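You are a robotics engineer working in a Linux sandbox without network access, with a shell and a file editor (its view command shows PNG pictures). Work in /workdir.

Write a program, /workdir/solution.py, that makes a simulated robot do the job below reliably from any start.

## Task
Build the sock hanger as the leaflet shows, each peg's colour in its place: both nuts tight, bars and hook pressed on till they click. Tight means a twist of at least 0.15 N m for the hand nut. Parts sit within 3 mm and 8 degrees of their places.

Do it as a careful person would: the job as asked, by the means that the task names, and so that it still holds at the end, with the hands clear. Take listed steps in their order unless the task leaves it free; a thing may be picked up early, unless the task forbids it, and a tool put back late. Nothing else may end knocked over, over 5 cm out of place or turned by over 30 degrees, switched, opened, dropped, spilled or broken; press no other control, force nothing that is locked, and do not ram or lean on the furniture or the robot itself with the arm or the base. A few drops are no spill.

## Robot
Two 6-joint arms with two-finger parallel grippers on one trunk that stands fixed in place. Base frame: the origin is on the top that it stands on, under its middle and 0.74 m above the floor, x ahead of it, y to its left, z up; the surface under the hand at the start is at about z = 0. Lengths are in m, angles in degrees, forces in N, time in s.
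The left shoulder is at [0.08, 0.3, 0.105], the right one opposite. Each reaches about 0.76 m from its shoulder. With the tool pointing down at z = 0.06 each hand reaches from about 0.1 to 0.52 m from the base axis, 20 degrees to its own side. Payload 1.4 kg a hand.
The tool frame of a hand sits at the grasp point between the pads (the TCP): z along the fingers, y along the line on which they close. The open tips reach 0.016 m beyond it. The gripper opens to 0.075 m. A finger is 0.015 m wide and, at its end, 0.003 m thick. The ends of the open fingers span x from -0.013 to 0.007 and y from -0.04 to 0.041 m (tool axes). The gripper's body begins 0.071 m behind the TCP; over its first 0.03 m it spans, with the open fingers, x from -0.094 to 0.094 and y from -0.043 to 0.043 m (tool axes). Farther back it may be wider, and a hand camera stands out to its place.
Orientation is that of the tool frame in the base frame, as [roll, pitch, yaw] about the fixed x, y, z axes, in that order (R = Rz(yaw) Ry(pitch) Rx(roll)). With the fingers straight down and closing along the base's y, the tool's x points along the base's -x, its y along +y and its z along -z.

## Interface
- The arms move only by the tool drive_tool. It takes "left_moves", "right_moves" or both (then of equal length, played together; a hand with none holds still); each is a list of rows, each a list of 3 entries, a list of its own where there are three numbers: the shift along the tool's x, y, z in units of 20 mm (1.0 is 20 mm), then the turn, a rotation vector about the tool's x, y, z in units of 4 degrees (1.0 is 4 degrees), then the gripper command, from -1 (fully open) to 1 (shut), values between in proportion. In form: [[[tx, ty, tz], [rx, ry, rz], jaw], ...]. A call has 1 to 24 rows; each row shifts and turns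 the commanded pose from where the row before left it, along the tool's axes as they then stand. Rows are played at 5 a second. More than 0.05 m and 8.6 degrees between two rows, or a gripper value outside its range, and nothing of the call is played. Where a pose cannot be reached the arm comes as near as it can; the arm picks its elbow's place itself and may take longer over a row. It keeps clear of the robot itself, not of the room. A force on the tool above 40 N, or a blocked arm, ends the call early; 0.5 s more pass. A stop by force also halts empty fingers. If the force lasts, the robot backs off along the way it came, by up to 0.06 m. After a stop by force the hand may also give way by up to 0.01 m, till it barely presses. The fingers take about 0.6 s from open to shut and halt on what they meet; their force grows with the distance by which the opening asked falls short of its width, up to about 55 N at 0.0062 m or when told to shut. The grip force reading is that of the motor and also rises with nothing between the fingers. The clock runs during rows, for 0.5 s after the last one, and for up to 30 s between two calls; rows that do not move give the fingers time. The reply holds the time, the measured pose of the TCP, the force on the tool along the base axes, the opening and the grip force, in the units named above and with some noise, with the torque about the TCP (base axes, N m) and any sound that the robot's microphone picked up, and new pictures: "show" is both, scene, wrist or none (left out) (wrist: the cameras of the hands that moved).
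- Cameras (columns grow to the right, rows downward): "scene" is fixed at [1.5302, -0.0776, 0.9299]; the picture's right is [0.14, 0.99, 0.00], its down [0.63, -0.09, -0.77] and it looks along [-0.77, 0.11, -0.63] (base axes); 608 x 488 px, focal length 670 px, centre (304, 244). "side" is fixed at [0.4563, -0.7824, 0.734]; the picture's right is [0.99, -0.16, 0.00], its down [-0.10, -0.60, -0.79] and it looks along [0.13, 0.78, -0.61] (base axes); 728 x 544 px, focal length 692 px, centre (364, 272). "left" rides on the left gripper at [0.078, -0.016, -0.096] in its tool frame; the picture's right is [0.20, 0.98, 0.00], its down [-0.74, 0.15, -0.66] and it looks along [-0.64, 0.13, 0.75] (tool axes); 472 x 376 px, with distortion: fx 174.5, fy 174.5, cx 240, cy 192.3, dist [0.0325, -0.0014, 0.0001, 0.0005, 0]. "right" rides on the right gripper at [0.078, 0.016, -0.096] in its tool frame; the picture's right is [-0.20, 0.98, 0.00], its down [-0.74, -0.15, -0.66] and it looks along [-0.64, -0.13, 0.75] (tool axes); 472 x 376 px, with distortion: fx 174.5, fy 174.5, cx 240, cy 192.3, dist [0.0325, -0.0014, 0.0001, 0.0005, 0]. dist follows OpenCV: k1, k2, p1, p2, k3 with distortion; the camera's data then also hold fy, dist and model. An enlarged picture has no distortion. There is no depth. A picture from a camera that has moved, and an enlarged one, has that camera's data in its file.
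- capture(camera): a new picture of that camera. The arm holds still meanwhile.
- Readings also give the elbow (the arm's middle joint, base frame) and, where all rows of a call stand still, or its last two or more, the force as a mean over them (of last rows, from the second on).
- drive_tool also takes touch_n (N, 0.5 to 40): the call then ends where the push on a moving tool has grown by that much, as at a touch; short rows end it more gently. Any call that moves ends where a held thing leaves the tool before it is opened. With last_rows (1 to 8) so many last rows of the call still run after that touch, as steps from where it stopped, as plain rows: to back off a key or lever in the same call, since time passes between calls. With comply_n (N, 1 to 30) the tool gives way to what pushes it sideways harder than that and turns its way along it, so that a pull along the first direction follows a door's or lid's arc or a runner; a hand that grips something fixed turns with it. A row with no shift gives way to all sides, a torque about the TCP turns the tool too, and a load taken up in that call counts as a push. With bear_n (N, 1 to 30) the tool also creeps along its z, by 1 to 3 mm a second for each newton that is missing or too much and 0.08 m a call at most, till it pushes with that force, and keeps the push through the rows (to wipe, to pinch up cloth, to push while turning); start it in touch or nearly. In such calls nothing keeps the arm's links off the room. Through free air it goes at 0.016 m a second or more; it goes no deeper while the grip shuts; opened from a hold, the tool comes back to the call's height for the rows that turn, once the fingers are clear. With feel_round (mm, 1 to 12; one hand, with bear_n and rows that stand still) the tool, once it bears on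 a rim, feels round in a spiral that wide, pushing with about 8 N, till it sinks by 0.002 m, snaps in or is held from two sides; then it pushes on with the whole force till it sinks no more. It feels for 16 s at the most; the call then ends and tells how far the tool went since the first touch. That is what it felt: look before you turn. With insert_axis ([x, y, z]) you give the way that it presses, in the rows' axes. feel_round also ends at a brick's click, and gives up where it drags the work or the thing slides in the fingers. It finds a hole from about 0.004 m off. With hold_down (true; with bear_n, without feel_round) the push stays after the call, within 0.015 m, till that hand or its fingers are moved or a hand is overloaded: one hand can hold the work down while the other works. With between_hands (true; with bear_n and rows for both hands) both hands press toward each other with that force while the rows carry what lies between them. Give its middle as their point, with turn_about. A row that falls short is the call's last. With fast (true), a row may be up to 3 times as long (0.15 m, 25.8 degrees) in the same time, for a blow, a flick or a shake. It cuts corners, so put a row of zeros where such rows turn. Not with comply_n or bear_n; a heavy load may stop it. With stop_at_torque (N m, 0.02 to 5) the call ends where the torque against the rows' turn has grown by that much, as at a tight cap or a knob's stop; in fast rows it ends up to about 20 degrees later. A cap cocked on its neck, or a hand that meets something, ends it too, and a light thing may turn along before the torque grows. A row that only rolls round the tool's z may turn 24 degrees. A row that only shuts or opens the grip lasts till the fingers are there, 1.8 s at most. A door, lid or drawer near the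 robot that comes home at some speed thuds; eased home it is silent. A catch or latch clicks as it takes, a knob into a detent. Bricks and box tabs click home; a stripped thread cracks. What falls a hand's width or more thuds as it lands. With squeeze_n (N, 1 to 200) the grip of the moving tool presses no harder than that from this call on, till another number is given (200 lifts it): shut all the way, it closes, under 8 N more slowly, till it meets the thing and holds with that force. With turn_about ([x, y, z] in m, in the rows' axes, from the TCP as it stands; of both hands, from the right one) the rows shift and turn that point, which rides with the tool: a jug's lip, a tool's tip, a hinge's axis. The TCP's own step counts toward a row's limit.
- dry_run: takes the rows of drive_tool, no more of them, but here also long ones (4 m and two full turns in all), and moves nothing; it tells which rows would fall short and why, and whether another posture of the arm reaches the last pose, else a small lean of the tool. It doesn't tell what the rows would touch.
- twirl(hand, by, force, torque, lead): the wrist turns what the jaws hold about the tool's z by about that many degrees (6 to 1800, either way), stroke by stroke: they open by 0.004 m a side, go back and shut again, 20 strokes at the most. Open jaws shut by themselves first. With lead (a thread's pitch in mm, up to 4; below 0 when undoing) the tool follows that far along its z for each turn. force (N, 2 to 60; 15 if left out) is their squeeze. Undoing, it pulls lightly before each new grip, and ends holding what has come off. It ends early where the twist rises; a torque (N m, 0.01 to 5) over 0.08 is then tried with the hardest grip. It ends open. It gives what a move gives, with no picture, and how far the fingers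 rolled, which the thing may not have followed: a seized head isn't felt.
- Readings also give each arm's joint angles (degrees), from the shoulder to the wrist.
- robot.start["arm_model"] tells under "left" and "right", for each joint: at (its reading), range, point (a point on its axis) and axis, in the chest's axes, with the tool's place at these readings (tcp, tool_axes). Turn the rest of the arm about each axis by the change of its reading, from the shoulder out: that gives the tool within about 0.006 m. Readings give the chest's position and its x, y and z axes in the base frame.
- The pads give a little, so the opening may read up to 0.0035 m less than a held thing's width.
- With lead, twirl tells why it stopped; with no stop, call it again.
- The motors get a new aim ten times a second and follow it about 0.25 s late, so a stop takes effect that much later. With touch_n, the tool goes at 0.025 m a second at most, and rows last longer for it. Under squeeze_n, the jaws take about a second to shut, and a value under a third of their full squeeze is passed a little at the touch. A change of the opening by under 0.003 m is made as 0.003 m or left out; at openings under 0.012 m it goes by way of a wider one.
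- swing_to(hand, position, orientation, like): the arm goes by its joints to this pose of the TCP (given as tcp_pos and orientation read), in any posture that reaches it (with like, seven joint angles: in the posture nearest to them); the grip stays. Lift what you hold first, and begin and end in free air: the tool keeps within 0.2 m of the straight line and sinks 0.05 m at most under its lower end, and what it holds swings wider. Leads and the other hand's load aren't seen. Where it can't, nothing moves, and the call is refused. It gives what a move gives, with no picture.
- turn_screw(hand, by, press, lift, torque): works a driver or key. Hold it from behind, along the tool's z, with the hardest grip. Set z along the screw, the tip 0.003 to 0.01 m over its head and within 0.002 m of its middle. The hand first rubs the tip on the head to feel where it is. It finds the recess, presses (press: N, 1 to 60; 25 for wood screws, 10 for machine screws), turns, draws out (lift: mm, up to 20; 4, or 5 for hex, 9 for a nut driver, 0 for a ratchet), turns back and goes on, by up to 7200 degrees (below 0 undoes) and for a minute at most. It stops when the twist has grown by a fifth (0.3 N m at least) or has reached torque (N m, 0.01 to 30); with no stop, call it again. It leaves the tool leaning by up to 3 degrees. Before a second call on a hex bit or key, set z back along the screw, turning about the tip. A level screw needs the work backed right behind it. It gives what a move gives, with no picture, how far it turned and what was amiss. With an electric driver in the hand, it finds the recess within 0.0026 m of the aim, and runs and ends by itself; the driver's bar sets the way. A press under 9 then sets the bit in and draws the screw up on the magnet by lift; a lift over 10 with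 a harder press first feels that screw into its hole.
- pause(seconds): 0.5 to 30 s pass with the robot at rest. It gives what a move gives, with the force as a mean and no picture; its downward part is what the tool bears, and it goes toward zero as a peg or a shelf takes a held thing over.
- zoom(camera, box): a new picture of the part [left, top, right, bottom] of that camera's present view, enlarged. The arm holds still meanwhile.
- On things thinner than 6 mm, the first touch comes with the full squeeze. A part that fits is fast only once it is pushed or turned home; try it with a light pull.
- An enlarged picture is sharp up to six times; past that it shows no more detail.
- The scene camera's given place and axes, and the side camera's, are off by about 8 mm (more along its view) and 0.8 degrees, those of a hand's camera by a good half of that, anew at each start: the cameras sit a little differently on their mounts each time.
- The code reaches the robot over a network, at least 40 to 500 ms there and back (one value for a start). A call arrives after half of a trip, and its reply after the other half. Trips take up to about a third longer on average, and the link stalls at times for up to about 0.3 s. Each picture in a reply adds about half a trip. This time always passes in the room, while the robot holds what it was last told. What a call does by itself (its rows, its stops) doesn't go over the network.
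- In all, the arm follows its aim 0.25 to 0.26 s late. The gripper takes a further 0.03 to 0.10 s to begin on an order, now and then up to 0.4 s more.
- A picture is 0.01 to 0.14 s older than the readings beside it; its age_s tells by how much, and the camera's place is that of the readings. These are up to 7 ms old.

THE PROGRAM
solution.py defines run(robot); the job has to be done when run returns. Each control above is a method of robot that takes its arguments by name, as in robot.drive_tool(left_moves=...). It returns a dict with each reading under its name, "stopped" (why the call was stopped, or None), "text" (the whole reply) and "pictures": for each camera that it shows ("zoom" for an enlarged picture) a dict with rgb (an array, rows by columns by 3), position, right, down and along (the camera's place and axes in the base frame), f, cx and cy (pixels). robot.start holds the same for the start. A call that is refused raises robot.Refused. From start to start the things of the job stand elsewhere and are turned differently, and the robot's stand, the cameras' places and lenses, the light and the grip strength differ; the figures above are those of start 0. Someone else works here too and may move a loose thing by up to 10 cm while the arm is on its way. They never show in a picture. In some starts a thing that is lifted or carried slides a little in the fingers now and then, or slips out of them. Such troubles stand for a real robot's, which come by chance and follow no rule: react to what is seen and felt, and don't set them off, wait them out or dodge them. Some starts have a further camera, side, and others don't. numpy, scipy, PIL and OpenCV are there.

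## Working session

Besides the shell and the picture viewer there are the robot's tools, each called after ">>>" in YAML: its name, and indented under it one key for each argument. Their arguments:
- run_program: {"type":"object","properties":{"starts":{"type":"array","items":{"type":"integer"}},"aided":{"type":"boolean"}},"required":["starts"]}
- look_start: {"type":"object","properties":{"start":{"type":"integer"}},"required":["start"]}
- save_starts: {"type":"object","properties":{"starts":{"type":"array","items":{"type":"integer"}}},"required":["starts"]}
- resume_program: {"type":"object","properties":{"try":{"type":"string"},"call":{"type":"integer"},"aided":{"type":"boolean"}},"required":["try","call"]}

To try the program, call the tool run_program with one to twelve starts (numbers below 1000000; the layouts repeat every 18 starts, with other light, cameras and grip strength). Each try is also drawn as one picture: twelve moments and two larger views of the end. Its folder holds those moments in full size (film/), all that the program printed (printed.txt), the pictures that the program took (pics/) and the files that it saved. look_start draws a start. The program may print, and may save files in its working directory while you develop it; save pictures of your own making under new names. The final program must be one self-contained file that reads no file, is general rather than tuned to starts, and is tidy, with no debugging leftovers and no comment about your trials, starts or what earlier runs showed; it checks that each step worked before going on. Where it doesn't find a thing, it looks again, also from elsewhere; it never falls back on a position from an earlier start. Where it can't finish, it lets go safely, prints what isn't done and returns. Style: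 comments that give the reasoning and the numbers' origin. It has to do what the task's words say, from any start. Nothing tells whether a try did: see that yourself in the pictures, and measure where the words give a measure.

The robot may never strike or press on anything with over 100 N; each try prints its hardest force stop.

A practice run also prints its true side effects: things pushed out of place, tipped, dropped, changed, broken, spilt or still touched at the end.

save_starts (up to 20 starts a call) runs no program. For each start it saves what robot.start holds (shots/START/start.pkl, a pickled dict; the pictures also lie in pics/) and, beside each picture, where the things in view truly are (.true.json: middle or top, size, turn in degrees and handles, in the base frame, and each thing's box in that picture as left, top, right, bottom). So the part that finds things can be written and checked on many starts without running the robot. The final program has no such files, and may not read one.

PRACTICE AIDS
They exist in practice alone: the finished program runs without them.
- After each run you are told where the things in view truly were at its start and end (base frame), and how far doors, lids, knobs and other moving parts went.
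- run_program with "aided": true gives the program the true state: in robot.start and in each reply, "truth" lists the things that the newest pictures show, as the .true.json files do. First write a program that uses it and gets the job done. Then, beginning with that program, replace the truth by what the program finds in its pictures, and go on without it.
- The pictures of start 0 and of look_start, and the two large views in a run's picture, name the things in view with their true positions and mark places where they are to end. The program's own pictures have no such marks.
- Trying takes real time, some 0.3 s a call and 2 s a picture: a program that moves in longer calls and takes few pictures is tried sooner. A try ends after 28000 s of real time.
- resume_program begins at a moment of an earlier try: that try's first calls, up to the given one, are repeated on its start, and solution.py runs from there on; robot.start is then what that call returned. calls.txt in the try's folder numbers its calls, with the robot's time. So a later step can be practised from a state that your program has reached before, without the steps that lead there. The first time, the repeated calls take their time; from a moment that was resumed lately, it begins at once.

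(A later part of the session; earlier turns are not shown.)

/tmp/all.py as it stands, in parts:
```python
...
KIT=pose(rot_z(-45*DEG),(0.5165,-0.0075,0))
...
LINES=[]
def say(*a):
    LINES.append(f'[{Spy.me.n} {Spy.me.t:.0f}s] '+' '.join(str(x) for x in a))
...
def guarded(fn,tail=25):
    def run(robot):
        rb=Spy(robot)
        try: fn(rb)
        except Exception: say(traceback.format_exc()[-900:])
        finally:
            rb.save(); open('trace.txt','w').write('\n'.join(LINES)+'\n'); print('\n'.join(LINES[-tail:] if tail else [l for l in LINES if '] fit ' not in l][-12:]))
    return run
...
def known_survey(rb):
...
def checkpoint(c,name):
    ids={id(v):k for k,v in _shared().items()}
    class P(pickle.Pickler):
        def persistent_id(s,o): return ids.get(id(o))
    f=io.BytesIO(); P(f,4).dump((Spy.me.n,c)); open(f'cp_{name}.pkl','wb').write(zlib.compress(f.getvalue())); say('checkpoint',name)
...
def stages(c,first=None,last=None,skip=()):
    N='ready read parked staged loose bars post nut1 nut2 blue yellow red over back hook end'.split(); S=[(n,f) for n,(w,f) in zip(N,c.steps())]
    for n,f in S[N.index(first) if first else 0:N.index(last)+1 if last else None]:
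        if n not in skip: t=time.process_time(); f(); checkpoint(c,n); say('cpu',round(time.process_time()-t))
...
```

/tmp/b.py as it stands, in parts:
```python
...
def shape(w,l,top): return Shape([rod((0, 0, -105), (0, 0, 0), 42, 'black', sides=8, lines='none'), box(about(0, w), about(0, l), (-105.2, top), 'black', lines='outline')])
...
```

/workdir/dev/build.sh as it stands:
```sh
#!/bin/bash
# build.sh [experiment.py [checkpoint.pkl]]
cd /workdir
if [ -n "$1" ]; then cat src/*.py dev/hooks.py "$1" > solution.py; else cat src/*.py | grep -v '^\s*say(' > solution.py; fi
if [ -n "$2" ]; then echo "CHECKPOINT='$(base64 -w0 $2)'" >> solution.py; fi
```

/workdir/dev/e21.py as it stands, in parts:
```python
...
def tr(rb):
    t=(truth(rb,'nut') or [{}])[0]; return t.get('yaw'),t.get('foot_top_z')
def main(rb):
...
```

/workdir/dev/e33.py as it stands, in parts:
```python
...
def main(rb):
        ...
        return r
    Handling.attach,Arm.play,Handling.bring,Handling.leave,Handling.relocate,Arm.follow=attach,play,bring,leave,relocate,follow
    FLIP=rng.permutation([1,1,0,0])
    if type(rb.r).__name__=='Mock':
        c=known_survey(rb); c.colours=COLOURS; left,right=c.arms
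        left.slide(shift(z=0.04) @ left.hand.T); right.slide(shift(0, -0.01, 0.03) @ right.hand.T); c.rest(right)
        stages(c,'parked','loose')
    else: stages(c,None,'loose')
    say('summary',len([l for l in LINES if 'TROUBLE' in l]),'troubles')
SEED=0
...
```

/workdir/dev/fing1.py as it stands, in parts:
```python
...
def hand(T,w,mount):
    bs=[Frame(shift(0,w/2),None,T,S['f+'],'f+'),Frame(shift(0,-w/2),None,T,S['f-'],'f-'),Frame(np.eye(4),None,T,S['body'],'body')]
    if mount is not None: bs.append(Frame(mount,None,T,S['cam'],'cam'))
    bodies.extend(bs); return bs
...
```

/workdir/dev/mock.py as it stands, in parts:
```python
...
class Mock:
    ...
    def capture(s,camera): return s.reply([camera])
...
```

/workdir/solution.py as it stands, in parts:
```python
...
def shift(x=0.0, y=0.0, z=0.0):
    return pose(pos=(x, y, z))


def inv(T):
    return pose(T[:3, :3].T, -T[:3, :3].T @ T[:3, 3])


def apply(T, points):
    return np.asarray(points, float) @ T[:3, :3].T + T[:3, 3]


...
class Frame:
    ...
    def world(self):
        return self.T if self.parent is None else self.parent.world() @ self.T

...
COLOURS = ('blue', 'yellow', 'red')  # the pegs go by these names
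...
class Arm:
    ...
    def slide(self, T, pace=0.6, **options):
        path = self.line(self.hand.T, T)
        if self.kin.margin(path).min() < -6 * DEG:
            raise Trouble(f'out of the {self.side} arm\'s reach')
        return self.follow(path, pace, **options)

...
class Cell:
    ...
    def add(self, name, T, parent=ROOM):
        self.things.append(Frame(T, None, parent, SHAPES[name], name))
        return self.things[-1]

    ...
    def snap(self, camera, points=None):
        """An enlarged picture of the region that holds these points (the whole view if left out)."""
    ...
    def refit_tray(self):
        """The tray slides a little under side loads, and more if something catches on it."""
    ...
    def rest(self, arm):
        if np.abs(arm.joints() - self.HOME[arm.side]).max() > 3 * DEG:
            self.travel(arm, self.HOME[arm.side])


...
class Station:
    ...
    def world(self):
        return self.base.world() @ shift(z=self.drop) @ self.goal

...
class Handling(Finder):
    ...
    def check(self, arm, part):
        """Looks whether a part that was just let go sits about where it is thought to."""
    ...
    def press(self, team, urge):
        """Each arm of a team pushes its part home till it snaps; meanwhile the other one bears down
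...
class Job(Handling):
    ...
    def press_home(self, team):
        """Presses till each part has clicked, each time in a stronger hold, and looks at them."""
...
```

```bash
cd /workdir && cat src/60_arm.py
```

```text
# ---------------------------------------------------------------- the arms

class Trouble(Exception):
    """A step did not work out."""

    def report(self):
        print(f'Trying again, as {self}.')


class Camera:
    def __init__(self, name, picture, frame):
        self.name, self.frame = name, frame
        self.f, self.centre = picture['f'], np.array([picture['cx'], picture['cy']])
        self.size = np.array(np.shape(picture['rgb'])[1::-1])

    def box_round(self, points):
        """The part of the picture that holds these points, in the picture's own shape."""
        local = apply(inv(self.frame.world()), points)
        pixels = np.clip(self.centre + self.f * local[:, :2] / np.maximum(local[:, 2:], 0.01), 0, self.size)
        half = self.size / 2 * np.clip(np.max(np.ptp(pixels, axis=0) / self.size), 1 / 6, 1)
        middle = np.clip((pixels.min(0) + pixels.max(0)) / 2, half, self.size - half)
        return [int(round(v)) for v in (*(middle - half), *(middle + half))]


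class Arm:
    """Joint vectors come in three kinds: as aimed (`aim`), as read (`q`), and as they truly are.
    Friction parts the first two; offsets, sag and play part the last two."""

    STIFFNESS = np.array([80, 80, 80, 10, 10, 10])  # N m a radian, from pressing on the mat
    MASSES = np.array([1.3, 0.85, 0.8, 0.8])  # kg, rough: the three links and the hand
    # How far a joint's aim is ahead of it, when it comes to rest going back and going forth.
    LAG = np.array([[-0.25, -1.3, -0.7, -0.64, -0.37, -0.25], [0.25, 0.75, 0.42, 0.22, 0.31, 0.25]]) * DEG
    BAND = (LAG[1] - LAG[0]) / 2
    SCATTER = np.array([0.1, 0.13, 0.4, 0.38, 0.1, 0.1]) * DEG  # how much that differs from move to move
    # The errors that the pictures reveal: the base's pose and, for each joint, its offset, its sag for each N m,
    # its gear's slack, and what is left over near one posture. Their sizes are from fits of the hand to pictures.
    BASE, OFFSET, SAG, SLACK, PLAY = (slice(i, i + 6) for i in range(0, 30, 6))
    SLACK_SIZE = np.array([0.135, 0.01, 0.01, 0.01, 0.06, 0.05]) * DEG  # weight takes it up in the middle joints
    PLAY_SIZE = np.array([0.1, 0.15, 0.2, 0.3, 0.25, 0.25]) * DEG
    ERROR_SIZES = np.r_[np.array([14, 8, 4]) * MM, np.array([0.4, 0.5, 1]) * DEG, np.array([0.5, 0.7, 0.7, 3, 1.8, 2.8]) * DEG,
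                        np.array([0.01, 0.1, 0.15, 0.8, 0.8, 0.8]) * DEG, 0.5 * SLACK_SIZE, PLAY_SIZE]

    def __init__(self, robot, side):
        start, self.robot, self.side = robot.start, robot, side
        self.kin = Kinematics(start['arm_model'][side], start['chest position'])
        if side == 'right':
            self.kin.low[0] = -48 * DEG  # any farther, the hand is past the table's edge, among things that aren't mapped
        self.errors, self.slack = np.zeros(30), np.zeros(6)
        self.errors[self.SLACK] = self.SLACK_SIZE
        self.errors[self.SAG] = np.array([0, 0.1, 0.15, 0.6, 0.6, 0.6]) * DEG
        self.lag, self.lag_var = self.LAG.copy(), np.tile(0.3 * self.BAND, (2, 1)) ** 2

        self.hand = Frame(self.tool_reading(start), name=side)
        self.told_mount = inv(self.hand.T) @ camera_pose(start['pictures'][side])
        self.camera = Camera(side, start['pictures'][side], Frame(self.told_mount.copy(), spread(5, 0.5), self.hand))
        self.palm = Frame(np.eye(4), None, self.hand, palm_shape(self.told_mount), 'palm')
        self.palm_skin = self.palm.shape.skin(16 * MM)
        self.extremes = np.concatenate([self.palm.shape.solids[0].corners[4:], self.palm.shape.solids[-1].corners[::2]])
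        self.fingers = [Frame(np.eye(4), None, self.hand, FINGER_SHAPES[s], 'finger') for s in (-1, 1)]
        self.links = [Frame(np.eye(4), shape=shape, name='link') for shape in LINK_SHAPES]
        self.foot = Frame(shift(*self.kin.base), shape=FOOT_SHAPE, name='foot')
        self.aim, self.jaw = None, -1.0
        self.load, self.held, self.taken = None, 0.0, None  # what it holds; its width and pose in the hand when it was taken
        self.bear()

        # The hand is degrees off its reading; yet pointing down straight ahead, its tips are off by millimetres only.
        self.q = self.seen_at = self.kin.joints(self.hand.T) * (0, 1, 1, 1, 0, 0)
        cov, rates = np.diag(self.ERROR_SIZES ** 2), self.error_rates()[:3]
        at_tips = rates @ cov @ rates.T + (7 * MM) ** 2 * np.eye(3)
        self.cov = self.first_cov = cov - cov @ rates.T @ np.linalg.solve(at_tips, rates @ cov)
        self.strayed = 0.0
        self.read(start)

    def bodies(self):
        return [self.palm] + self.fingers + self.links

    # --- where the hand truly is

    def bear(self, force=(0, 0, 0), point=(0, 0, 0)):
        """From now on the joints are aimed so as to stand a force (base axes) at a point of the tool."""
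        self.outer = np.array(force, float), np.array(point, float)

    def outer_torques(self, q):
        force, point = self.outer
        return force @ self.kin.jacobian(q, apply(self.kin.tool(q), point))[:3]

    def strength(self, q, point):
        """How hard a point of the tool can press down. A joint that is aimed 23 degrees past its place
        counts as blocked, and the robot stops at 40 N, which its reading reaches some newtons early."""
        levers = self.kin.jacobian(q, apply(self.kin.tool(q), point))[2]
        return min(34.0, 20 * DEG / np.abs(levers / self.STIFFNESS).max())

    def torques(self, q):
        """What the arm's weight and the outer force put on each joint."""
        T, points, axes = self.kin.chain(q)
        centres = np.r_[(points[1:4] + points[2:5]) / 2, [apply(T, (-0.035, 0, -0.1))]]
        weights = np.einsum('jk,jmk->jm', axes, np.cross(centres - points[:, None], -9.81 * UP)) * self.MASSES
        return np.sum(weights * (np.arange(4) >= np.array([0, 0, 1, 2, 3, 3])[:, None]), 1) + self.outer_torques(q)

    def bend(self, q, way=0):
        """True joints less read ones. In its gear's slack a joint lags the way that it last went."""
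        return (self.errors[self.OFFSET] + self.errors[self.PLAY] + self.errors[self.SAG] * self.torques(q)
                - self.errors[self.SLACK] * np.where(way, way, self.slack))

    def base(self):
        return step_pose(shift(*self.kin.base), self.errors[self.BASE]) @ shift(*-self.kin.base)

    def joints(self, tools=None):
        """True joints for true tool poses (the present one if left out)."""
        return self.kin.joints(inv(self.base()) @ (self.hand.T if tools is None else tools))

    def reading_for(self, true, way=0):
        return true - self.bend(true - self.bend(self.q), way)

    def error_rates(self):
        """How the hand moves, along its own axes, with each of the errors."""
        true = self.q + self.bend(self.q)
        T, J = self.kin.tool(true), self.kin.jacobian(true)
        base = np.eye(6)
        base[:3, 3:] = np.cross(np.eye(3), T[:3, 3] - self.kin.base).T
        return np.kron(np.eye(2), T[:3, :3].T) @ np.c_[base, J, J * self.torques(self.q), -J * self.slack, J]

    def set_joints(self, q):
        # What the other errors leave over holds for some 20 degrees round the posture of the last look.
        strayed = max(self.strayed, np.abs(q - self.seen_at).max())
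        scale = np.ones(30)
        scale[self.PLAY] = kept = math.exp((self.strayed - strayed) / (20 * DEG))
        moved = np.abs(q - self.q).max() > 0.1 * DEG
        self.errors, self.cov, self.strayed = self.errors * scale, self.cov * np.outer(scale, scale), strayed
        self.cov[self.PLAY, self.PLAY] += np.diag(self.PLAY_SIZE ** 2) * (1 - kept ** 2 + 0.04 * moved)
        self.slack = np.clip(self.slack + (q - self.q) / self.SLACK_SIZE, -1, 1)
        self.q = q
        self.place()

    def place(self):
        T, points, axes = self.kin.chain(self.q + self.bend(self.q))
        H = self.error_rates()
        self.hand.T, self.hand.cov = self.base() @ T, H @ self.cov @ H.T + spread(0.05, 0.02)
        for link, a, b in zip(self.links, points[1:], points[2:]):
            link.T = self.base() @ pose(np.c_[np.cross(axes[1], unit(b - a)), axes[1], unit(b - a)], a)

    def learn_place(self, before, cov):
        """Takes a fitted pose of the hand (it was thought at `before`) into the errors."""
        gain = self.cov @ self.error_rates().T @ np.linalg.inv(self.hand.cov)
        fitted = self.hand.T
        self.cov = self.cov - gain @ (self.hand.cov - cov) @ gain.T
        self.errors = self.errors + gain @ pose_step(before, fitted)
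        self.place()
        self.errors[self.PLAY] += np.nan_to_num(self.joints(fitted) - self.joints())
        self.seen_at, self.strayed = self.q, 0.0
        self.place()

    def trust(self, cov):
        self.cov = cov
        self.place()

    def tool_reading(self, reply):
        angles = Rotation.from_euler('xyz', reply[self.side + '_orientation'], degrees=True)
        return pose(angles.as_matrix(), reply[self.side + '_tcp_pos'])

    def read(self, reply):
        # The tool's pose is told ten times finer than the joint angles are.
        q = self.kin.joints(self.tool_reading(reply))
        told = self.kin.from_reading(reply[self.side + '_joint angles'])
        self.set_joints(q if np.all(np.abs(q - told) < 0.5 * DEG) else told)
        self.width, self.force = reply[self.side + '_grip_width'], np.array(reply[self.side + '_wrist_force'])
        for finger, side in zip(self.fingers, (-1, 1)):
            finger.T = shift(y=side * self.width / 2)

    # --- the arm as an obstacle

    def skin(self, opening):
        return np.concatenate([self.palm_skin] + [FINGER_SKINS[s] + (0, s * opening / 2, 0) for s in (-1, 1)])

    def layout(self, joints):
        """Tool poses, and points along the links, for a batch of true joints."""
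        tools, points, _ = self.kin.chain(joints)
        parts = np.linspace(0, 1, 6)[:, None, None, None]
        along = points[:, 1:4] + parts * (points[:, 2:5] - points[:, 1:4])
        return self.base() @ tools, apply(self.base(), np.moveaxis(along, 0, 1).reshape(len(tools), -1, 3))

    # --- moving

    def raised(self, T, height):
        """A tool pose lifted by the shoulder alone. Unlike a straight lift, this is never out of reach."""
        out, base = unit((apply(T, -TCP_FROM_WRIST) - self.kin.base) * (1, 1, 0)), shift(*self.kin.base)
        return base @ pose(rot_exp(np.cross(out, UP) * height / (out @ (T[:3, 3] - self.kin.base)))) @ inv(base) @ T

    def hover(self, T, back=8 * MM):
        """Where the open fingers are clear of what they hold at T; a finger that is underneath has to be drawn out."""
        return T @ shift(z=-0.03) if abs(T[2, 1]) > 0.45 else self.raised(T @ shift(z=-back), 0.022)

    def aim_for(self, q, way=0):
        """The aim that brings the readings to q, for joints that come moving this way (-1, 0 or 1)."""
        back, forth = self.lag
        return q + (back + forth + way * (forth - back)) / 2 - self.outer_torques(q) / self.STIFFNESS

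    def learn_lag(self, before, way):
        """Each joint that was sent one way shows how far it trails that way (a Kalman filter for each)."""
        self.lag_var += min(1.0, 0.003 + np.abs(self.q - before).max() / (60 * DEG)) * (0.15 * self.BAND) ** 2
        if self.aim is not None:
            gain = self.lag_var / (self.lag_var + self.SCATTER ** 2) * (np.array([[-1], [1]]) == way)
            miss = np.clip(self.aim - self.aim_for(self.q, way), -3 * self.SCATTER, 3 * self.SCATTER)
            self.lag = np.clip(self.lag + gain * miss, self.LAG - self.BAND, self.LAG + self.BAND)
            self.lag_var *= 1 - gain

    def swing(self, aim):
        """Sets the joints' aim outright, whatever it was before."""
        T = self.kin.tool(aim)
        reply = self.robot.swing_to(hand=self.side, position=T[:3, 3].tolist(), like=self.kin.to_reading(aim),
                                    orientation=Rotation.from_matrix(T[:3, :3]).as_euler('xyz', degrees=True).tolist())
        self.aim = aim
        return self.took(reply)

    def regain_aim(self):
        """Rows start from the aim, so a lost one is set anew; failing that, it is close to the readings."""
        if self.aim is None:
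            with contextlib.suppress(self.robot.Refused):
                self.swing(self.aim_for(self.q))
        if self.aim is None:
            self.aim = self.aim_for(self.q)

    def took(self, reply):
        self.read(reply)
        if reply['stopped'] or any(key.startswith(self.side + ' hand out of reach') for key in reply):
            self.aim = None  # the robot has changed the aim, and doesn't tell to what
        if self.load is not None and ('left the tool' in str(reply['stopped']) or self.width < min(2 * MM, self.held - MM)):
            part, self.load = self.load, None
            part.T, part.parent = part.world(), ROOM
            self.bear()
            raise Trouble(f'the {part} slipped from the fingers')
        return reply

    def nudge(self, T, free=True):
        """One step to a tool pose, each joint aimed past its mark by what friction holds back.
        A joint that is right already is aimed at its place, where friction keeps it."""
        true = self.joints(T)
        if self.kin.margin(true) < -6 * DEG:
            raise Trouble(f'out of the {self.side} arm\'s reach')
        before, step = self.q, self.reading_for(true) - self.q
        way = np.sign(step) * (np.abs(step) > 0.3 * self.SCATTER)
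        try:
            reply = self.swing(self.aim_for(self.reading_for(true, way), way))
        except self.robot.Refused as refusal:
            raise Trouble(f'the {self.side} arm would not move ({refusal})')
        self.learn_lag(before, way * free)
        return reply

    def settle(self, T, within=1.5 * MM, tries=6):
        """Nudges till the TCP is this close to a pose along each axis; every step scatters a little."""
        for _ in range(tries):
            turn = np.linalg.norm(pose_step(self.hand.T, T)[3:])
            if np.all(np.abs(T[:3, 3] - self.hand.T[:3, 3]) < within) and turn < 1.5 * DEG:
                break
            self.nudge(T)

    def play(self, aims, **options):
        """Plays joint aims as rows, halving steps that are too long for one; the present aim holds still."""
        self.regain_aim()
        aims = list(aims)
        while True:
            tools = self.kin.tool(np.array([self.aim] + aims))
            steps = [np.round(pose_step(a, b), 9) for a, b in zip(tools, tools[1:])]
            long = [np.linalg.norm(s[:3]) > 0.049 or np.linalg.norm(s[3:]) > 8.5 * DEG for s in steps]
            if not any(long):
                break
            i = long.index(True)
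            aims.insert(i, (([self.aim] + aims)[i] + aims[i]) / 2)
        rows = [[(s[:3] / 0.02).tolist(), (s[3:] / (4 * DEG)).tolist(), float(self.jaw)] for s in steps]
        for first in range(0, len(rows), 24):
            try:
                reply = self.robot.drive_tool(**{self.side + '_moves': rows[first:first + 24]}, **options)
            except self.robot.Refused as refusal:
                raise Trouble(f'the {self.side} arm would not move ({refusal})')
            self.aim = aims[:first + 24][-1]
            self.took(reply)
            if self.aim is None:
                break
        return reply

    def follow(self, path, pace=1.0, free=True, **options):
        """Goes along a dense path of true joints, easing in and out; at pace 1, a row is 3/4 of the longest allowed.
        Only a `free` move, which touches nothing, shows how far the joints trail."""
        tools = self.kin.tool(path)
        steps = np.array([pose_step(a, b) for a, b in zip(tools, tools[1:])])
        cost = np.maximum(np.linalg.norm(steps[:, :3], axis=1) / 0.038, np.linalg.norm(steps[:, 3:], axis=1) / (6.5 * DEG))
        done = np.r_[0, np.cumsum(np.maximum(cost, np.abs(np.diff(path, axis=0)).max(1) / (9 * DEG)) + 1e-9)] / pace
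        count = 2
        while True:
            speed = np.minimum(1, np.minimum(0.45 * np.arange(1, count + 1), 0.3 * np.arange(count, 0, -1)))
            if speed.sum() >= done[-1]:
                break
            count += 1
        marks = np.cumsum(speed) / speed.sum() * done[-1]
        before, way, aims = self.q, np.zeros(6), []
        stuck = before
        for true in np.transpose([np.interp(marks, done, column) for column in path.T]):
            want = self.reading_for(true)
            way = np.where(np.abs(want - stuck) > 0.15 * DEG, np.sign(want - stuck), way)
            stuck = np.where(np.abs(want - stuck) > 0.15 * DEG, want, stuck)
            aims.append(np.clip(self.aim_for(self.reading_for(true, way), way), self.kin.low, self.kin.high))
        reply = self.play(aims, **options)
        self.slack = np.where(way, way, self.slack)
        self.place()
        self.learn_lag(before, way * free)
        return reply

    def line(self, A, B):
        """True joints along the straight way between two tool poses."""
        step = pose_step(A, B)
        count = int(max(np.linalg.norm(step[:3]) / 0.012, np.linalg.norm(step[3:]) / (3 * DEG))) + 2
        return self.joints(np.array([step_pose(A, part * step) for part in np.linspace(0, 1, count)]))

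    def slide(self, T, pace=0.6, **options):
        path = self.line(self.hand.T, T)
        if self.kin.margin(path).min() < -6 * DEG:
            raise Trouble(f'out of the {self.side} arm\'s reach')
        return self.follow(path, pace, **options)

    def set_jaws(self, opening, squeeze=None):
        self.jaw = float(np.clip(1 - 2 * opening / FULL_OPENING, -1, 1))
        self.regain_aim()
        return self.play([self.aim], **({'squeeze_n': squeeze} if squeeze else {}))
```

```bash
cd /workdir
cat > dev/e37.py <<'EOF'
# bars only; then the two-hand press is repeated on bars that are home
def main(rb):
    c=Job(rb); rb.cell=c
    def report(tag):
        got={}
        for cam in c.fixed:
            r=rb.capture(camera=cam.name)
            for t in r.get('truth') or []:
                if 'bar' in t['name'] or 'spine' in t['name']:
                    u=round(apply(inv(KIT),np.array(t['centre']))[0]*1e3); got[(t['name'][-5:],u)]=(t['centre'][2],t['foot_top_z'],t['yaw'],t['tilt'])
        say('TRUTH',tag,sorted(got.items()))
    def shots(tag):
        for bar in (c.bars[0],c.bars[3]):
            for cam in c.fixed:
                c.snap(cam,apply(bar.world(),bar.shape.corners))
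        say('SHOTS',tag); checkpoint(c,tag)
    if type(rb.r).__name__=='Mock':
        c=known_survey(rb); c.colours=COLOURS; left,right=c.arms
        left.slide(shift(z=0.04) @ left.hand.T); right.slide(shift(0, -0.01, 0.03) @ right.hand.T); c.rest(right)
        stages(c,'parked','loose',skip=['staged']); report=lambda tag:None
    else: stages(c,None,'loose',skip=['staged'])
    left,right=c.arms; team={right:c.bars[3],left:c.bars[0]}
    report('loose'); shots('s0')
    c.press_home(team); report('pressed'); shots('s1')
    for k,i in enumerate((0,3)):
        c.fast.discard(c.bars[i])
        try:
            c.press(team,1.0); c.refit_tray()
            for arm,part in team.items(): c.check(arm,part)
        except Trouble as t: say('TROUBLE',t)
        c.fast.add(c.bars[i]); report('again%d'%i)
    shots('s2')
    say('summary',len([l for l in LINES if 'TROUBLE' in l]),'troubles',len([l for l in LINES if 'snap' in l]),'snaps')
run=guarded(main,1)
EOF
export OMP_NUM_THREADS=1 OPENBLAS_NUM_THREADS=1; dev/build.sh dev/e37.py; sed -n 1,200p dev/mock.py | tail -30; timeout 500 python3 dev/mock.py 1 2>&1 | tail -8
```

```text
            if c is not None:
                a=c.arms[h=='right']; P=apply(a.hand.T,np.c_[np.full(200,.003),np.linspace(-.02,.02,200),np.full(200,.007)])
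                for t in c.things:
                    if t.name not in('tray','spine'):
                        i=np.nonzero(t.shape.gap(apply(inv(t.world()),P))<.006)[0]
                        if len(i): s.w[h]=max(s.w[h],getattr(c,'expect',0) -(.0017 if t.name!='leaflet' else 0))
        s.t+=.2*n+.7; return s.reply([h for h,m in (('left',left_moves),('right',right_moves)) if m] if show=='wrist' else ())
    def swing_to(s,hand,position,orientation,like=None):
        s.T[hand]=pose(Rotation.from_euler('xyz',orientation,degrees=True).as_matrix(),position); s.t+=1; s.track(hand); return s.reply()
    def pause(s,seconds): s.t+=seconds; return s.reply()
    def capture(s,camera): return s.reply([camera])
    def zoom(s,camera,box):
        r=s.reply([camera]); s.t+=.2; return {'stopped':None,'text':'','pictures':{'zoom':r['pictures'][camera]}}
_g=Handling.grip
def _grip(self,arm,part,hold,*a,**k):
    self.expect=hold.width; return _g(self,arm,part,hold,*a,**k)
Handling.grip=_grip
_t=Handling.turn
def _turn(self,arm,tools,sq,pace,**k):
    self.expect=.022; t,s=_t(self,arm,tools,sq,pace,**k); return t,bool(k)
Handling.turn=_turn
_ml=Job.move_leaflet
def _mv(self,*a): self.expect=.003; return _ml(self,*a)
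Job.move_leaflet=_mv
# blank pictures: fits change nothing and claim success
_real=Fit.search
Fit.search=lambda self,scale:(_real(self,scale) if self.views[0].rgb.std()>1 else 0)
_sup=Fit.support
Fit.support=lambda self,body=None,view=None:(_sup(self,body,view) if self.views[0].rgb.std()>1 else (1.,200))
m=Mock(int(sys.argv[1]) if len(sys.argv)>1 else 1); os.chdir('/tmp'); t0=time.time(); run(m); print('mock ok: calls',m.n,'pictures',m.pics,'time',round(m.t),'cpu',round(time.time()-t0,1))
[269 240s] summary 0 troubles 4 snaps
mock ok: calls 269 pictures 110 time 241 cpu 43.1
```

>>> run_program:
  starts: [142,124,126,127,29,4,44,141]
  aided: true

```text
start 142: the program ran to its end; ended at 502 s after 331 calls; force stops 1, the hardest at 40 N; side effects: none; picture: runs/064_start142/film.png
truly, at the start (base frame, m): hanging peg middle [0.387, 0.187, 0.055], turned 135.0 degrees; hanging peg middle [0.29, 0.089, 0.055], turned 135.0 degrees; hanging peg middle [0.324, 0.185, 0.055], turned 135.0 degrees; hanging peg middle [0.42, 0.219, 0.055], turned 135.0 degrees; hanging peg middle [0.322, 0.122, 0.055], turned 135.0 degrees; hanging peg middle [0.356, 0.218, 0.055], turned 135.0 degrees; hanging peg middle [0.259, 0.12, 0.055], turned 135.0 degrees; hanging peg middle [0.355, 0.154, 0.055], turned 135.0 degrees; hanging peg middle [0.389, 0.25, 0.055], turned 135.0 degrees; hanging peg middle [0.291, 0.153, 0.055], turned 135.0 degrees; hanger post middle [0.318, 0.269, 0.038], turned -135.0 degrees; cross bar middle [0.761, -0.252, 0.027], turned 135.0 degrees; cross bar middle [0.732, -0.223, 0.027], turned 135.0 degrees; cross bar middle [0.703, -0.194, 0.027], turned 135.0 degrees; cross bar middle [0.674, -0.165, 0.027], turned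 135.0 degrees; hand nut middle [0.608, 0.042, 0.019], turned 135.0 degrees
truly, at the end (base frame, m): hanging peg middle [0.386, 0.185, 0.055], turned 135.0 degrees; hanging peg middle [0.288, 0.087, 0.055], turned 135.0 degrees; hanging peg middle [0.322, 0.184, 0.055], turned 135.0 degrees; hanging peg middle [0.418, 0.217, 0.055], turned 135.0 degrees; hanging peg middle [0.32, 0.12, 0.055], turned 135.0 degrees; hanging peg middle [0.355, 0.216, 0.055], turned 135.0 degrees; hanging peg middle [0.353, 0.152, 0.055], turned 135.0 degrees; hanging peg middle [0.387, 0.248, 0.055], turned 135.0 degrees; hanging peg middle [0.29, 0.151, 0.055], turned 135.0 degrees; hanger post middle [0.318, 0.268, 0.038], turned -135.0 degrees; cross bar middle [0.61, -0.105, 0.095], turned 135.0 degrees; cross bar middle [0.572, -0.065, 0.096], turned 135.0 degrees; cross bar middle [0.458, 0.047, 0.096], turned 135.0 degrees; cross bar middle [0.419, 0.086, 0.096], turned 135.0 degrees; hand nut middle [0.606, 0.041, 0.019], turned 135.0 degrees; hand nut middle [0.564, 0.083, 0.019], turned 135.0 degrees
[331 497s] summary 1 troubles 3 snaps

start 124: the program ran to its end; ended at 418 s after 415 calls; force stops 2, the hardest at 40 N; side effects: none; picture: runs/064_start124/film.png
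truly, at the start (base frame, m): hanging peg middle [0.387, 0.187, 0.055], turned 135.0 degrees; hanging peg middle [0.29, 0.089, 0.055], turned 135.0 degrees; hanging peg middle [0.324, 0.185, 0.055], turned 135.0 degrees; hanging peg middle [0.42, 0.219, 0.055], turned 135.0 degrees; hanging peg middle [0.322, 0.122, 0.055], turned 135.0 degrees; hanging peg middle [0.356, 0.218, 0.055], turned 135.0 degrees; hanging peg middle [0.259, 0.12, 0.055], turned 135.0 degrees; hanging peg middle [0.355, 0.154, 0.055], turned 135.0 degrees; hanging peg middle [0.389, 0.25, 0.055], turned 135.0 degrees; hanging peg middle [0.291, 0.153, 0.055], turned 135.0 degrees; hanger post middle [0.318, 0.269, 0.038], turned -135.0 degrees; cross bar middle [0.761, -0.252, 0.027], turned 135.0 degrees; cross bar middle [0.732, -0.223, 0.027], turned 135.0 degrees; cross bar middle [0.703, -0.194, 0.027], turned 135.0 degrees; cross bar middle [0.674, -0.165, 0.027], turned 135.0 degrees; hand nut middle [0.608, 0.042, 0.019], turned 135.0 degrees
truly, at the end (base frame, m): hanging peg middle [0.385, 0.182, 0.055], turned 134.0 degrees; hanging peg middle [0.322, 0.182, 0.055], turned 134.0 degrees; hanging peg middle [0.419, 0.214, 0.055], turned 134.0 degrees; hanging peg middle [0.319, 0.118, 0.055], turned 134.0 degrees; hanging peg middle [0.354, 0.214, 0.055], turned 134.0 degrees; hanging peg middle [0.352, 0.15, 0.055], turned 134.0 degrees; hanging peg middle [0.388, 0.245, 0.055], turned 134.0 degrees; hanging peg middle [0.289, 0.15, 0.055], turned 134.0 degrees; hanger post middle [0.319, 0.266, 0.038], turned -136.0 degrees; cross bar middle [0.603, -0.112, 0.096], turned 131.0 degrees; cross bar middle [0.565, -0.072, 0.096], turned 134.0 degrees; cross bar middle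 [0.455, 0.043, 0.096], turned 135.0 degrees; cross bar middle [0.417, 0.083, 0.096], turned 134.0 degrees; hand nut middle [0.602, 0.034, 0.019], turned 134.0 degrees; hand nut middle [0.56, 0.077, 0.019], turned 134.0 degrees; swivel hook middle [0.216, 0.168, 0.05], turned 133.0 degrees
[415 416s] summary 0 troubles 2 snaps

start 126: the program ran to its end; ended at 515 s after 408 calls; force stops 0; side effects: none; picture: runs/064_start126/film.png
truly, at the start (base frame, m): hanging peg middle [0.387, 0.187, 0.055], turned 135.0 degrees; hanging peg middle [0.29, 0.089, 0.055], turned 135.0 degrees; hanging peg middle [0.324, 0.185, 0.055], turned 135.0 degrees; hanging peg middle [0.42, 0.219, 0.055], turned 135.0 degrees; hanging peg middle [0.322, 0.122, 0.055], turned 135.0 degrees; hanging peg middle [0.356, 0.218, 0.055], turned 135.0 degrees; hanging peg middle [0.259, 0.12, 0.055], turned 135.0 degrees; hanging peg middle [0.355, 0.154, 0.055], turned 135.0 degrees; hanging peg middle [0.389, 0.25, 0.055], turned 135.0 degrees; hanging peg middle [0.291, 0.153, 0.055], turned 135.0 degrees; hanger post middle [0.318, 0.269, 0.038], turned -135.0 degrees; cross bar middle [0.761, -0.252, 0.027], turned 135.0 degrees; cross bar middle [0.732, -0.223, 0.027], turned 135.0 degrees; cross bar middle [0.703, -0.194, 0.027], turned 135.0 degrees; cross bar middle [0.674, -0.165, 0.027], turned 135.0 degrees; hand nut middle [0.608, 0.042, 0.019], turned 135.0 degrees
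truly, at the end (base frame, m): hanging peg middle [0.388, 0.186, 0.055], turned 135.0 degrees; hanging peg middle [0.29, 0.089, 0.055], turned 135.0 degrees; hanging peg middle [0.324, 0.185, 0.055], turned 135.0 degrees; hanging peg middle [0.421, 0.218, 0.055], turned 135.0 degrees; hanging peg middle [0.322, 0.121, 0.055], turned 135.0 degrees; hanging peg middle [0.357, 0.217, 0.055], turned 135.0 degrees; hanging peg middle [0.259, 0.12, 0.055], turned 135.0 degrees; hanging peg middle [0.355, 0.154, 0.055], turned 135.0 degrees; hanging peg middle [0.39, 0.25, 0.055], turned 135.0 degrees; hanging peg middle [0.292, 0.153, 0.055], turned 135.0 degrees; hanger post middle [0.318, 0.268, 0.038], turned -135.0 degrees; cross bar middle [0.609, -0.105, 0.095], turned 134.0 degrees; cross bar middle [0.57, -0.066, 0.096], turned 136.0 degrees; cross bar middle [0.458, 0.048, 0.096], turned 136.0 degrees; cross bar middle [0.419, 0.088, 0.095], turned 134.0 degrees; hand nut middle [0.607, 0.04, 0.019], turned 135.0 degrees
[408 510s] summary 0 troubles 2 snaps

start 127: the program ran to its end; ended at 441 s after 420 calls; force stops 2, the hardest at 40 N; side effects: none; picture: runs/064_start127/film.png
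truly, at the start (base frame, m): hanging peg middle [0.387, 0.187, 0.055], turned 135.0 degrees; hanging peg middle [0.29, 0.089, 0.055], turned 135.0 degrees; hanging peg middle [0.324, 0.185, 0.055], turned 135.0 degrees; hanging peg middle [0.42, 0.219, 0.055], turned 135.0 degrees; hanging peg middle [0.322, 0.122, 0.055], turned 135.0 degrees; hanging peg middle [0.356, 0.218, 0.055], turned 135.0 degrees; hanging peg middle [0.259, 0.12, 0.055], turned 135.0 degrees; hanging peg middle [0.355, 0.154, 0.055], turned 135.0 degrees; hanging peg middle [0.389, 0.25, 0.055], turned 135.0 degrees; hanging peg middle [0.291, 0.153, 0.055], turned 135.0 degrees; hanger post middle [0.318, 0.269, 0.038], turned -135.0 degrees; cross bar middle [0.761, -0.252, 0.027], turned 135.0 degrees; cross bar middle [0.732, -0.223, 0.027], turned 135.0 degrees; cross bar middle [0.703, -0.194, 0.027], turned 135.0 degrees; cross bar middle [0.674, -0.165, 0.027], turned 135.0 degrees; hand nut middle [0.608, 0.042, 0.019], turned 135.0 degrees
truly, at the end (base frame, m): hanging peg middle [0.386, 0.18, 0.055], turned 134.0 degrees; hanging peg middle [0.288, 0.083, 0.055], turned 134.0 degrees; hanging peg middle [0.322, 0.18, 0.055], turned 134.0 degrees; hanging peg middle [0.419, 0.212, 0.055], turned 134.0 degrees; hanging peg middle [0.32, 0.116, 0.055], turned 134.0 degrees; hanging peg middle [0.356, 0.212, 0.055], turned 134.0 degrees; hanging peg middle [0.257, 0.115, 0.055], turned 134.0 degrees; hanging peg middle [0.353, 0.148, 0.055], turned 134.0 degrees; hanging peg middle [0.389, 0.244, 0.055], turned 134.0 degrees; hanging peg middle [0.29, 0.147, 0.055], turned 134.0 degrees; hanger post middle [0.32, 0.265, 0.038], turned -136.0 degrees; cross bar middle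 [0.606, -0.114, 0.095], turned 134.0 degrees; cross bar middle [0.568, -0.074, 0.096], turned 134.0 degrees; cross bar middle [0.457, 0.041, 0.096], turned 135.0 degrees; cross bar middle [0.419, 0.081, 0.096], turned 135.0 degrees; hand nut middle [0.604, 0.033, 0.019], turned 134.0 degrees
[420 438s] summary 0 troubles 3 snaps

start 29: the program ran to its end; ended at 524 s after 403 calls; force stops 2, the hardest at 40 N; side effects: none; picture: runs/064_start29/film.png
truly, at the start (base frame, m): hanging peg middle [0.388, 0.187, 0.055], turned 135.0 degrees; hanging peg middle [0.29, 0.089, 0.055], turned 135.0 degrees; hanging peg middle [0.324, 0.185, 0.055], turned 135.0 degrees; hanging peg middle [0.42, 0.219, 0.055], turned 135.0 degrees; hanging peg middle [0.322, 0.122, 0.055], turned 135.0 degrees; hanging peg middle [0.356, 0.218, 0.055], turned 135.0 degrees; hanging peg middle [0.259, 0.12, 0.055], turned 135.0 degrees; hanging peg middle [0.355, 0.154, 0.055], turned 135.0 degrees; hanging peg middle [0.389, 0.25, 0.055], turned 135.0 degrees; hanging peg middle [0.291, 0.153, 0.055], turned 135.0 degrees; hanger post middle [0.318, 0.269, 0.038], turned -135.0 degrees; cross bar middle [0.761, -0.252, 0.027], turned 135.0 degrees; cross bar middle [0.732, -0.223, 0.027], turned 135.0 degrees; cross bar middle [0.703, -0.194, 0.027], turned 135.0 degrees; cross bar middle [0.674, -0.165, 0.027], turned 135.0 degrees; hand nut middle [0.608, 0.042, 0.019], turned 135.0 degrees
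truly, at the end (base frame, m): hanging peg middle [0.385, 0.181, 0.055], turned 132.0 degrees; hanging peg middle [0.283, 0.088, 0.055], turned 132.0 degrees; hanging peg middle [0.321, 0.183, 0.055], turned 132.0 degrees; hanging peg middle [0.418, 0.213, 0.055], turned 132.0 degrees; hanging peg middle [0.317, 0.119, 0.055], turned 132.0 degrees; hanging peg middle [0.355, 0.214, 0.055], turned 132.0 degrees; hanging peg middle [0.253, 0.121, 0.055], turned 132.0 degrees; hanging peg middle [0.35, 0.151, 0.055], turned 132.0 degrees; hanging peg middle [0.389, 0.245, 0.055], turned 132.0 degrees; hanging peg middle [0.287, 0.152, 0.055], turned 132.0 degrees; hanger post middle [0.321, 0.266, 0.038], turned -137.0 degrees; cross bar middle [0.595, -0.118, 0.095], turned 132.0 degrees; cross bar middle [0.559, -0.077, 0.096], turned 133.0 degrees; cross bar middle [0.451, 0.04, 0.096], turned 132.0 degrees; cross bar middle [0.413, 0.081, 0.096], turned 133.0 degrees; hand nut middle [0.597, 0.029, 0.019], turned 132.0 degrees
[403 518s] summary 0 troubles 3 snaps

start 4: the program ran to its end; ended at 448 s after 384 calls; force stops 1, the hardest at 40 N; side effects: none; picture: runs/064_start4/film.png
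truly, at the start (base frame, m): hanging peg middle [0.387, 0.187, 0.055], turned 135.0 degrees; hanging peg middle [0.29, 0.089, 0.055], turned 135.0 degrees; hanging peg middle [0.324, 0.185, 0.055], turned 135.0 degrees; hanging peg middle [0.42, 0.219, 0.055], turned 135.0 degrees; hanging peg middle [0.322, 0.122, 0.055], turned 135.0 degrees; hanging peg middle [0.356, 0.218, 0.055], turned 135.0 degrees; hanging peg middle [0.259, 0.12, 0.055], turned 135.0 degrees; hanging peg middle [0.355, 0.154, 0.055], turned 135.0 degrees; hanging peg middle [0.389, 0.25, 0.055], turned 135.0 degrees; hanging peg middle [0.291, 0.153, 0.055], turned 135.0 degrees; hanger post middle [0.318, 0.269, 0.038], turned -135.0 degrees; cross bar middle [0.761, -0.252, 0.027], turned 135.0 degrees; cross bar middle [0.732, -0.223, 0.027], turned 135.0 degrees; cross bar middle [0.703, -0.194, 0.027], turned 135.0 degrees; cross bar middle [0.674, -0.165, 0.027], turned 135.0 degrees; hand nut middle [0.608, 0.042, 0.019], turned 135.0 degrees
truly, at the end (base frame, m): hanging peg middle [0.381, 0.182, 0.055], turned 134.0 degrees; hanging peg middle [0.318, 0.182, 0.055], turned 134.0 degrees; hanging peg middle [0.414, 0.215, 0.055], turned 134.0 degrees; hanging peg middle [0.315, 0.118, 0.055], turned 134.0 degrees; hanging peg middle [0.351, 0.214, 0.055], turned 134.0 degrees; hanging peg middle [0.348, 0.15, 0.055], turned 134.0 degrees; hanging peg middle [0.384, 0.246, 0.055], turned 134.0 degrees; hanger post middle [0.316, 0.266, 0.038], turned -136.0 degrees; cross bar middle [0.6, -0.11, 0.095], turned 133.0 degrees; cross bar middle [0.561, -0.07, 0.096], turned 133.0 degrees; cross bar middle [0.45, 0.045, 0.096], turned 136.0 degrees; cross bar middle [0.412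, 0.084, 0.096], turned 136.0 degrees; hand nut middle [0.6, 0.036, 0.019], turned 134.0 degrees; hand nut middle [0.558, 0.079, 0.019], turned 134.0 degrees; hanger spine middle [0.506, -0.013, 0.091], turned 134.0 degrees; black draining board middle [0.506, -0.013, 0.042], turned 134.0 degrees
[384 444s] summary 0 troubles 3 snaps

start 44: the program ran to its end; ended at 584 s after 467 calls; force stops 1, the hardest at 40 N; side effects: none; picture: runs/064_start44/film.png
truly, at the start (base frame, m): hanging peg middle [0.387, 0.187, 0.055], turned 135.0 degrees; hanging peg middle [0.29, 0.089, 0.055], turned 135.0 degrees; hanging peg middle [0.324, 0.185, 0.055], turned 135.0 degrees; hanging peg middle [0.42, 0.219, 0.055], turned 135.0 degrees; hanging peg middle [0.322, 0.122, 0.055], turned 135.0 degrees; hanging peg middle [0.356, 0.218, 0.055], turned 135.0 degrees; hanging peg middle [0.259, 0.12, 0.055], turned 135.0 degrees; hanging peg middle [0.355, 0.154, 0.055], turned 135.0 degrees; hanging peg middle [0.389, 0.25, 0.055], turned 135.0 degrees; hanging peg middle [0.291, 0.153, 0.055], turned 135.0 degrees; hanger post middle [0.318, 0.269, 0.038], turned -135.0 degrees; cross bar middle [0.761, -0.252, 0.027], turned 135.0 degrees; cross bar middle [0.732, -0.223, 0.027], turned 135.0 degrees; cross bar middle [0.703, -0.194, 0.027], turned 135.0 degrees; cross bar middle [0.674, -0.165, 0.027], turned 135.0 degrees; hand nut middle [0.608, 0.042, 0.019], turned 135.0 degrees
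truly, at the end (base frame, m): hanging peg middle [0.383, 0.185, 0.055], turned 134.0 degrees; hanging peg middle [0.284, 0.088, 0.055], turned 134.0 degrees; hanging peg middle [0.32, 0.183, 0.055], turned 134.0 degrees; hanging peg middle [0.416, 0.217, 0.055], turned 134.0 degrees; hanging peg middle [0.318, 0.12, 0.055], turned 134.0 degrees; hanging peg middle [0.353, 0.216, 0.055], turned 134.0 degrees; hanging peg middle [0.254, 0.119, 0.055], turned 134.0 degrees; hanging peg middle [0.35, 0.153, 0.055], turned 134.0 degrees; hanging peg middle [0.386, 0.248, 0.055], turned 134.0 degrees; hanging peg middle [0.287, 0.151, 0.055], turned 134.0 degrees; hanger post middle [0.317, 0.267, 0.038], turned -135.0 degrees; cross bar middle [0.604, -0.109, 0.095], turned 134.0 degrees; cross bar middle [0.566, -0.069, 0.096], turned 137.0 degrees; cross bar middle [0.454, 0.045, 0.096], turned 136.0 degrees; cross bar middle [0.416, 0.085, 0.096], turned 139.0 degrees; hand nut middle [0.604, 0.039, 0.019], turned 135.0 degrees
[467 578s] summary 0 troubles 3 snaps

start 141: the program ran to its end; ended at 545 s after 394 calls; force stops 2, the hardest at 40 N; side effects: none; picture: runs/064_start141/film.png
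truly, at the start (base frame, m): hanging peg middle [0.387, 0.187, 0.055], turned 135.0 degrees; hanging peg middle [0.29, 0.089, 0.055], turned 135.0 degrees; hanging peg middle [0.324, 0.185, 0.055], turned 135.0 degrees; hanging peg middle [0.42, 0.219, 0.055], turned 135.0 degrees; hanging peg middle [0.322, 0.122, 0.055], turned 135.0 degrees; hanging peg middle [0.356, 0.218, 0.055], turned 135.0 degrees; hanging peg middle [0.259, 0.12, 0.055], turned 135.0 degrees; hanging peg middle [0.355, 0.154, 0.055], turned 135.0 degrees; hanging peg middle [0.389, 0.25, 0.055], turned 135.0 degrees; hanging peg middle [0.291, 0.153, 0.055], turned 135.0 degrees; hanger post middle [0.318, 0.269, 0.038], turned -135.0 degrees; cross bar middle [0.761, -0.252, 0.027], turned 135.0 degrees; cross bar middle [0.732, -0.223, 0.027], turned 135.0 degrees; cross bar middle [0.703, -0.194, 0.027], turned 135.0 degrees; cross bar middle [0.674, -0.165, 0.027], turned 135.0 degrees; hand nut middle [0.608, 0.042, 0.019], turned 135.0 degrees
truly, at the end (base frame, m): hanging peg middle [0.385, 0.181, 0.055], turned 133.0 degrees; hanging peg middle [0.284, 0.087, 0.055], turned 133.0 degrees; hanging peg middle [0.321, 0.182, 0.055], turned 133.0 degrees; hanging peg middle [0.417, 0.213, 0.055], turned 133.0 degrees; hanging peg middle [0.318, 0.118, 0.055], turned 133.0 degrees; hanging peg middle [0.354, 0.213, 0.055], turned 133.0 degrees; hanging peg middle [0.351, 0.15, 0.055], turned 133.0 degrees; hanging peg middle [0.388, 0.244, 0.055], turned 133.0 degrees; hanging peg middle [0.288, 0.15, 0.055], turned 133.0 degrees; hanger post middle [0.319, 0.265, 0.038], turned -136.0 degrees; cross bar middle [0.6, -0.115, 0.095], turned 133.0 degrees; cross bar middle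 [0.563, -0.075, 0.096], turned 134.0 degrees; cross bar middle [0.453, 0.042, 0.096], turned 134.0 degrees; cross bar middle [0.415, 0.082, 0.096], turned 134.0 degrees; hand nut middle [0.6, 0.032, 0.019], turned 134.0 degrees; hand nut middle [0.559, 0.076, 0.019], turned 134.0 degrees
[394 537s] summary 0 troubles 3 snaps
```

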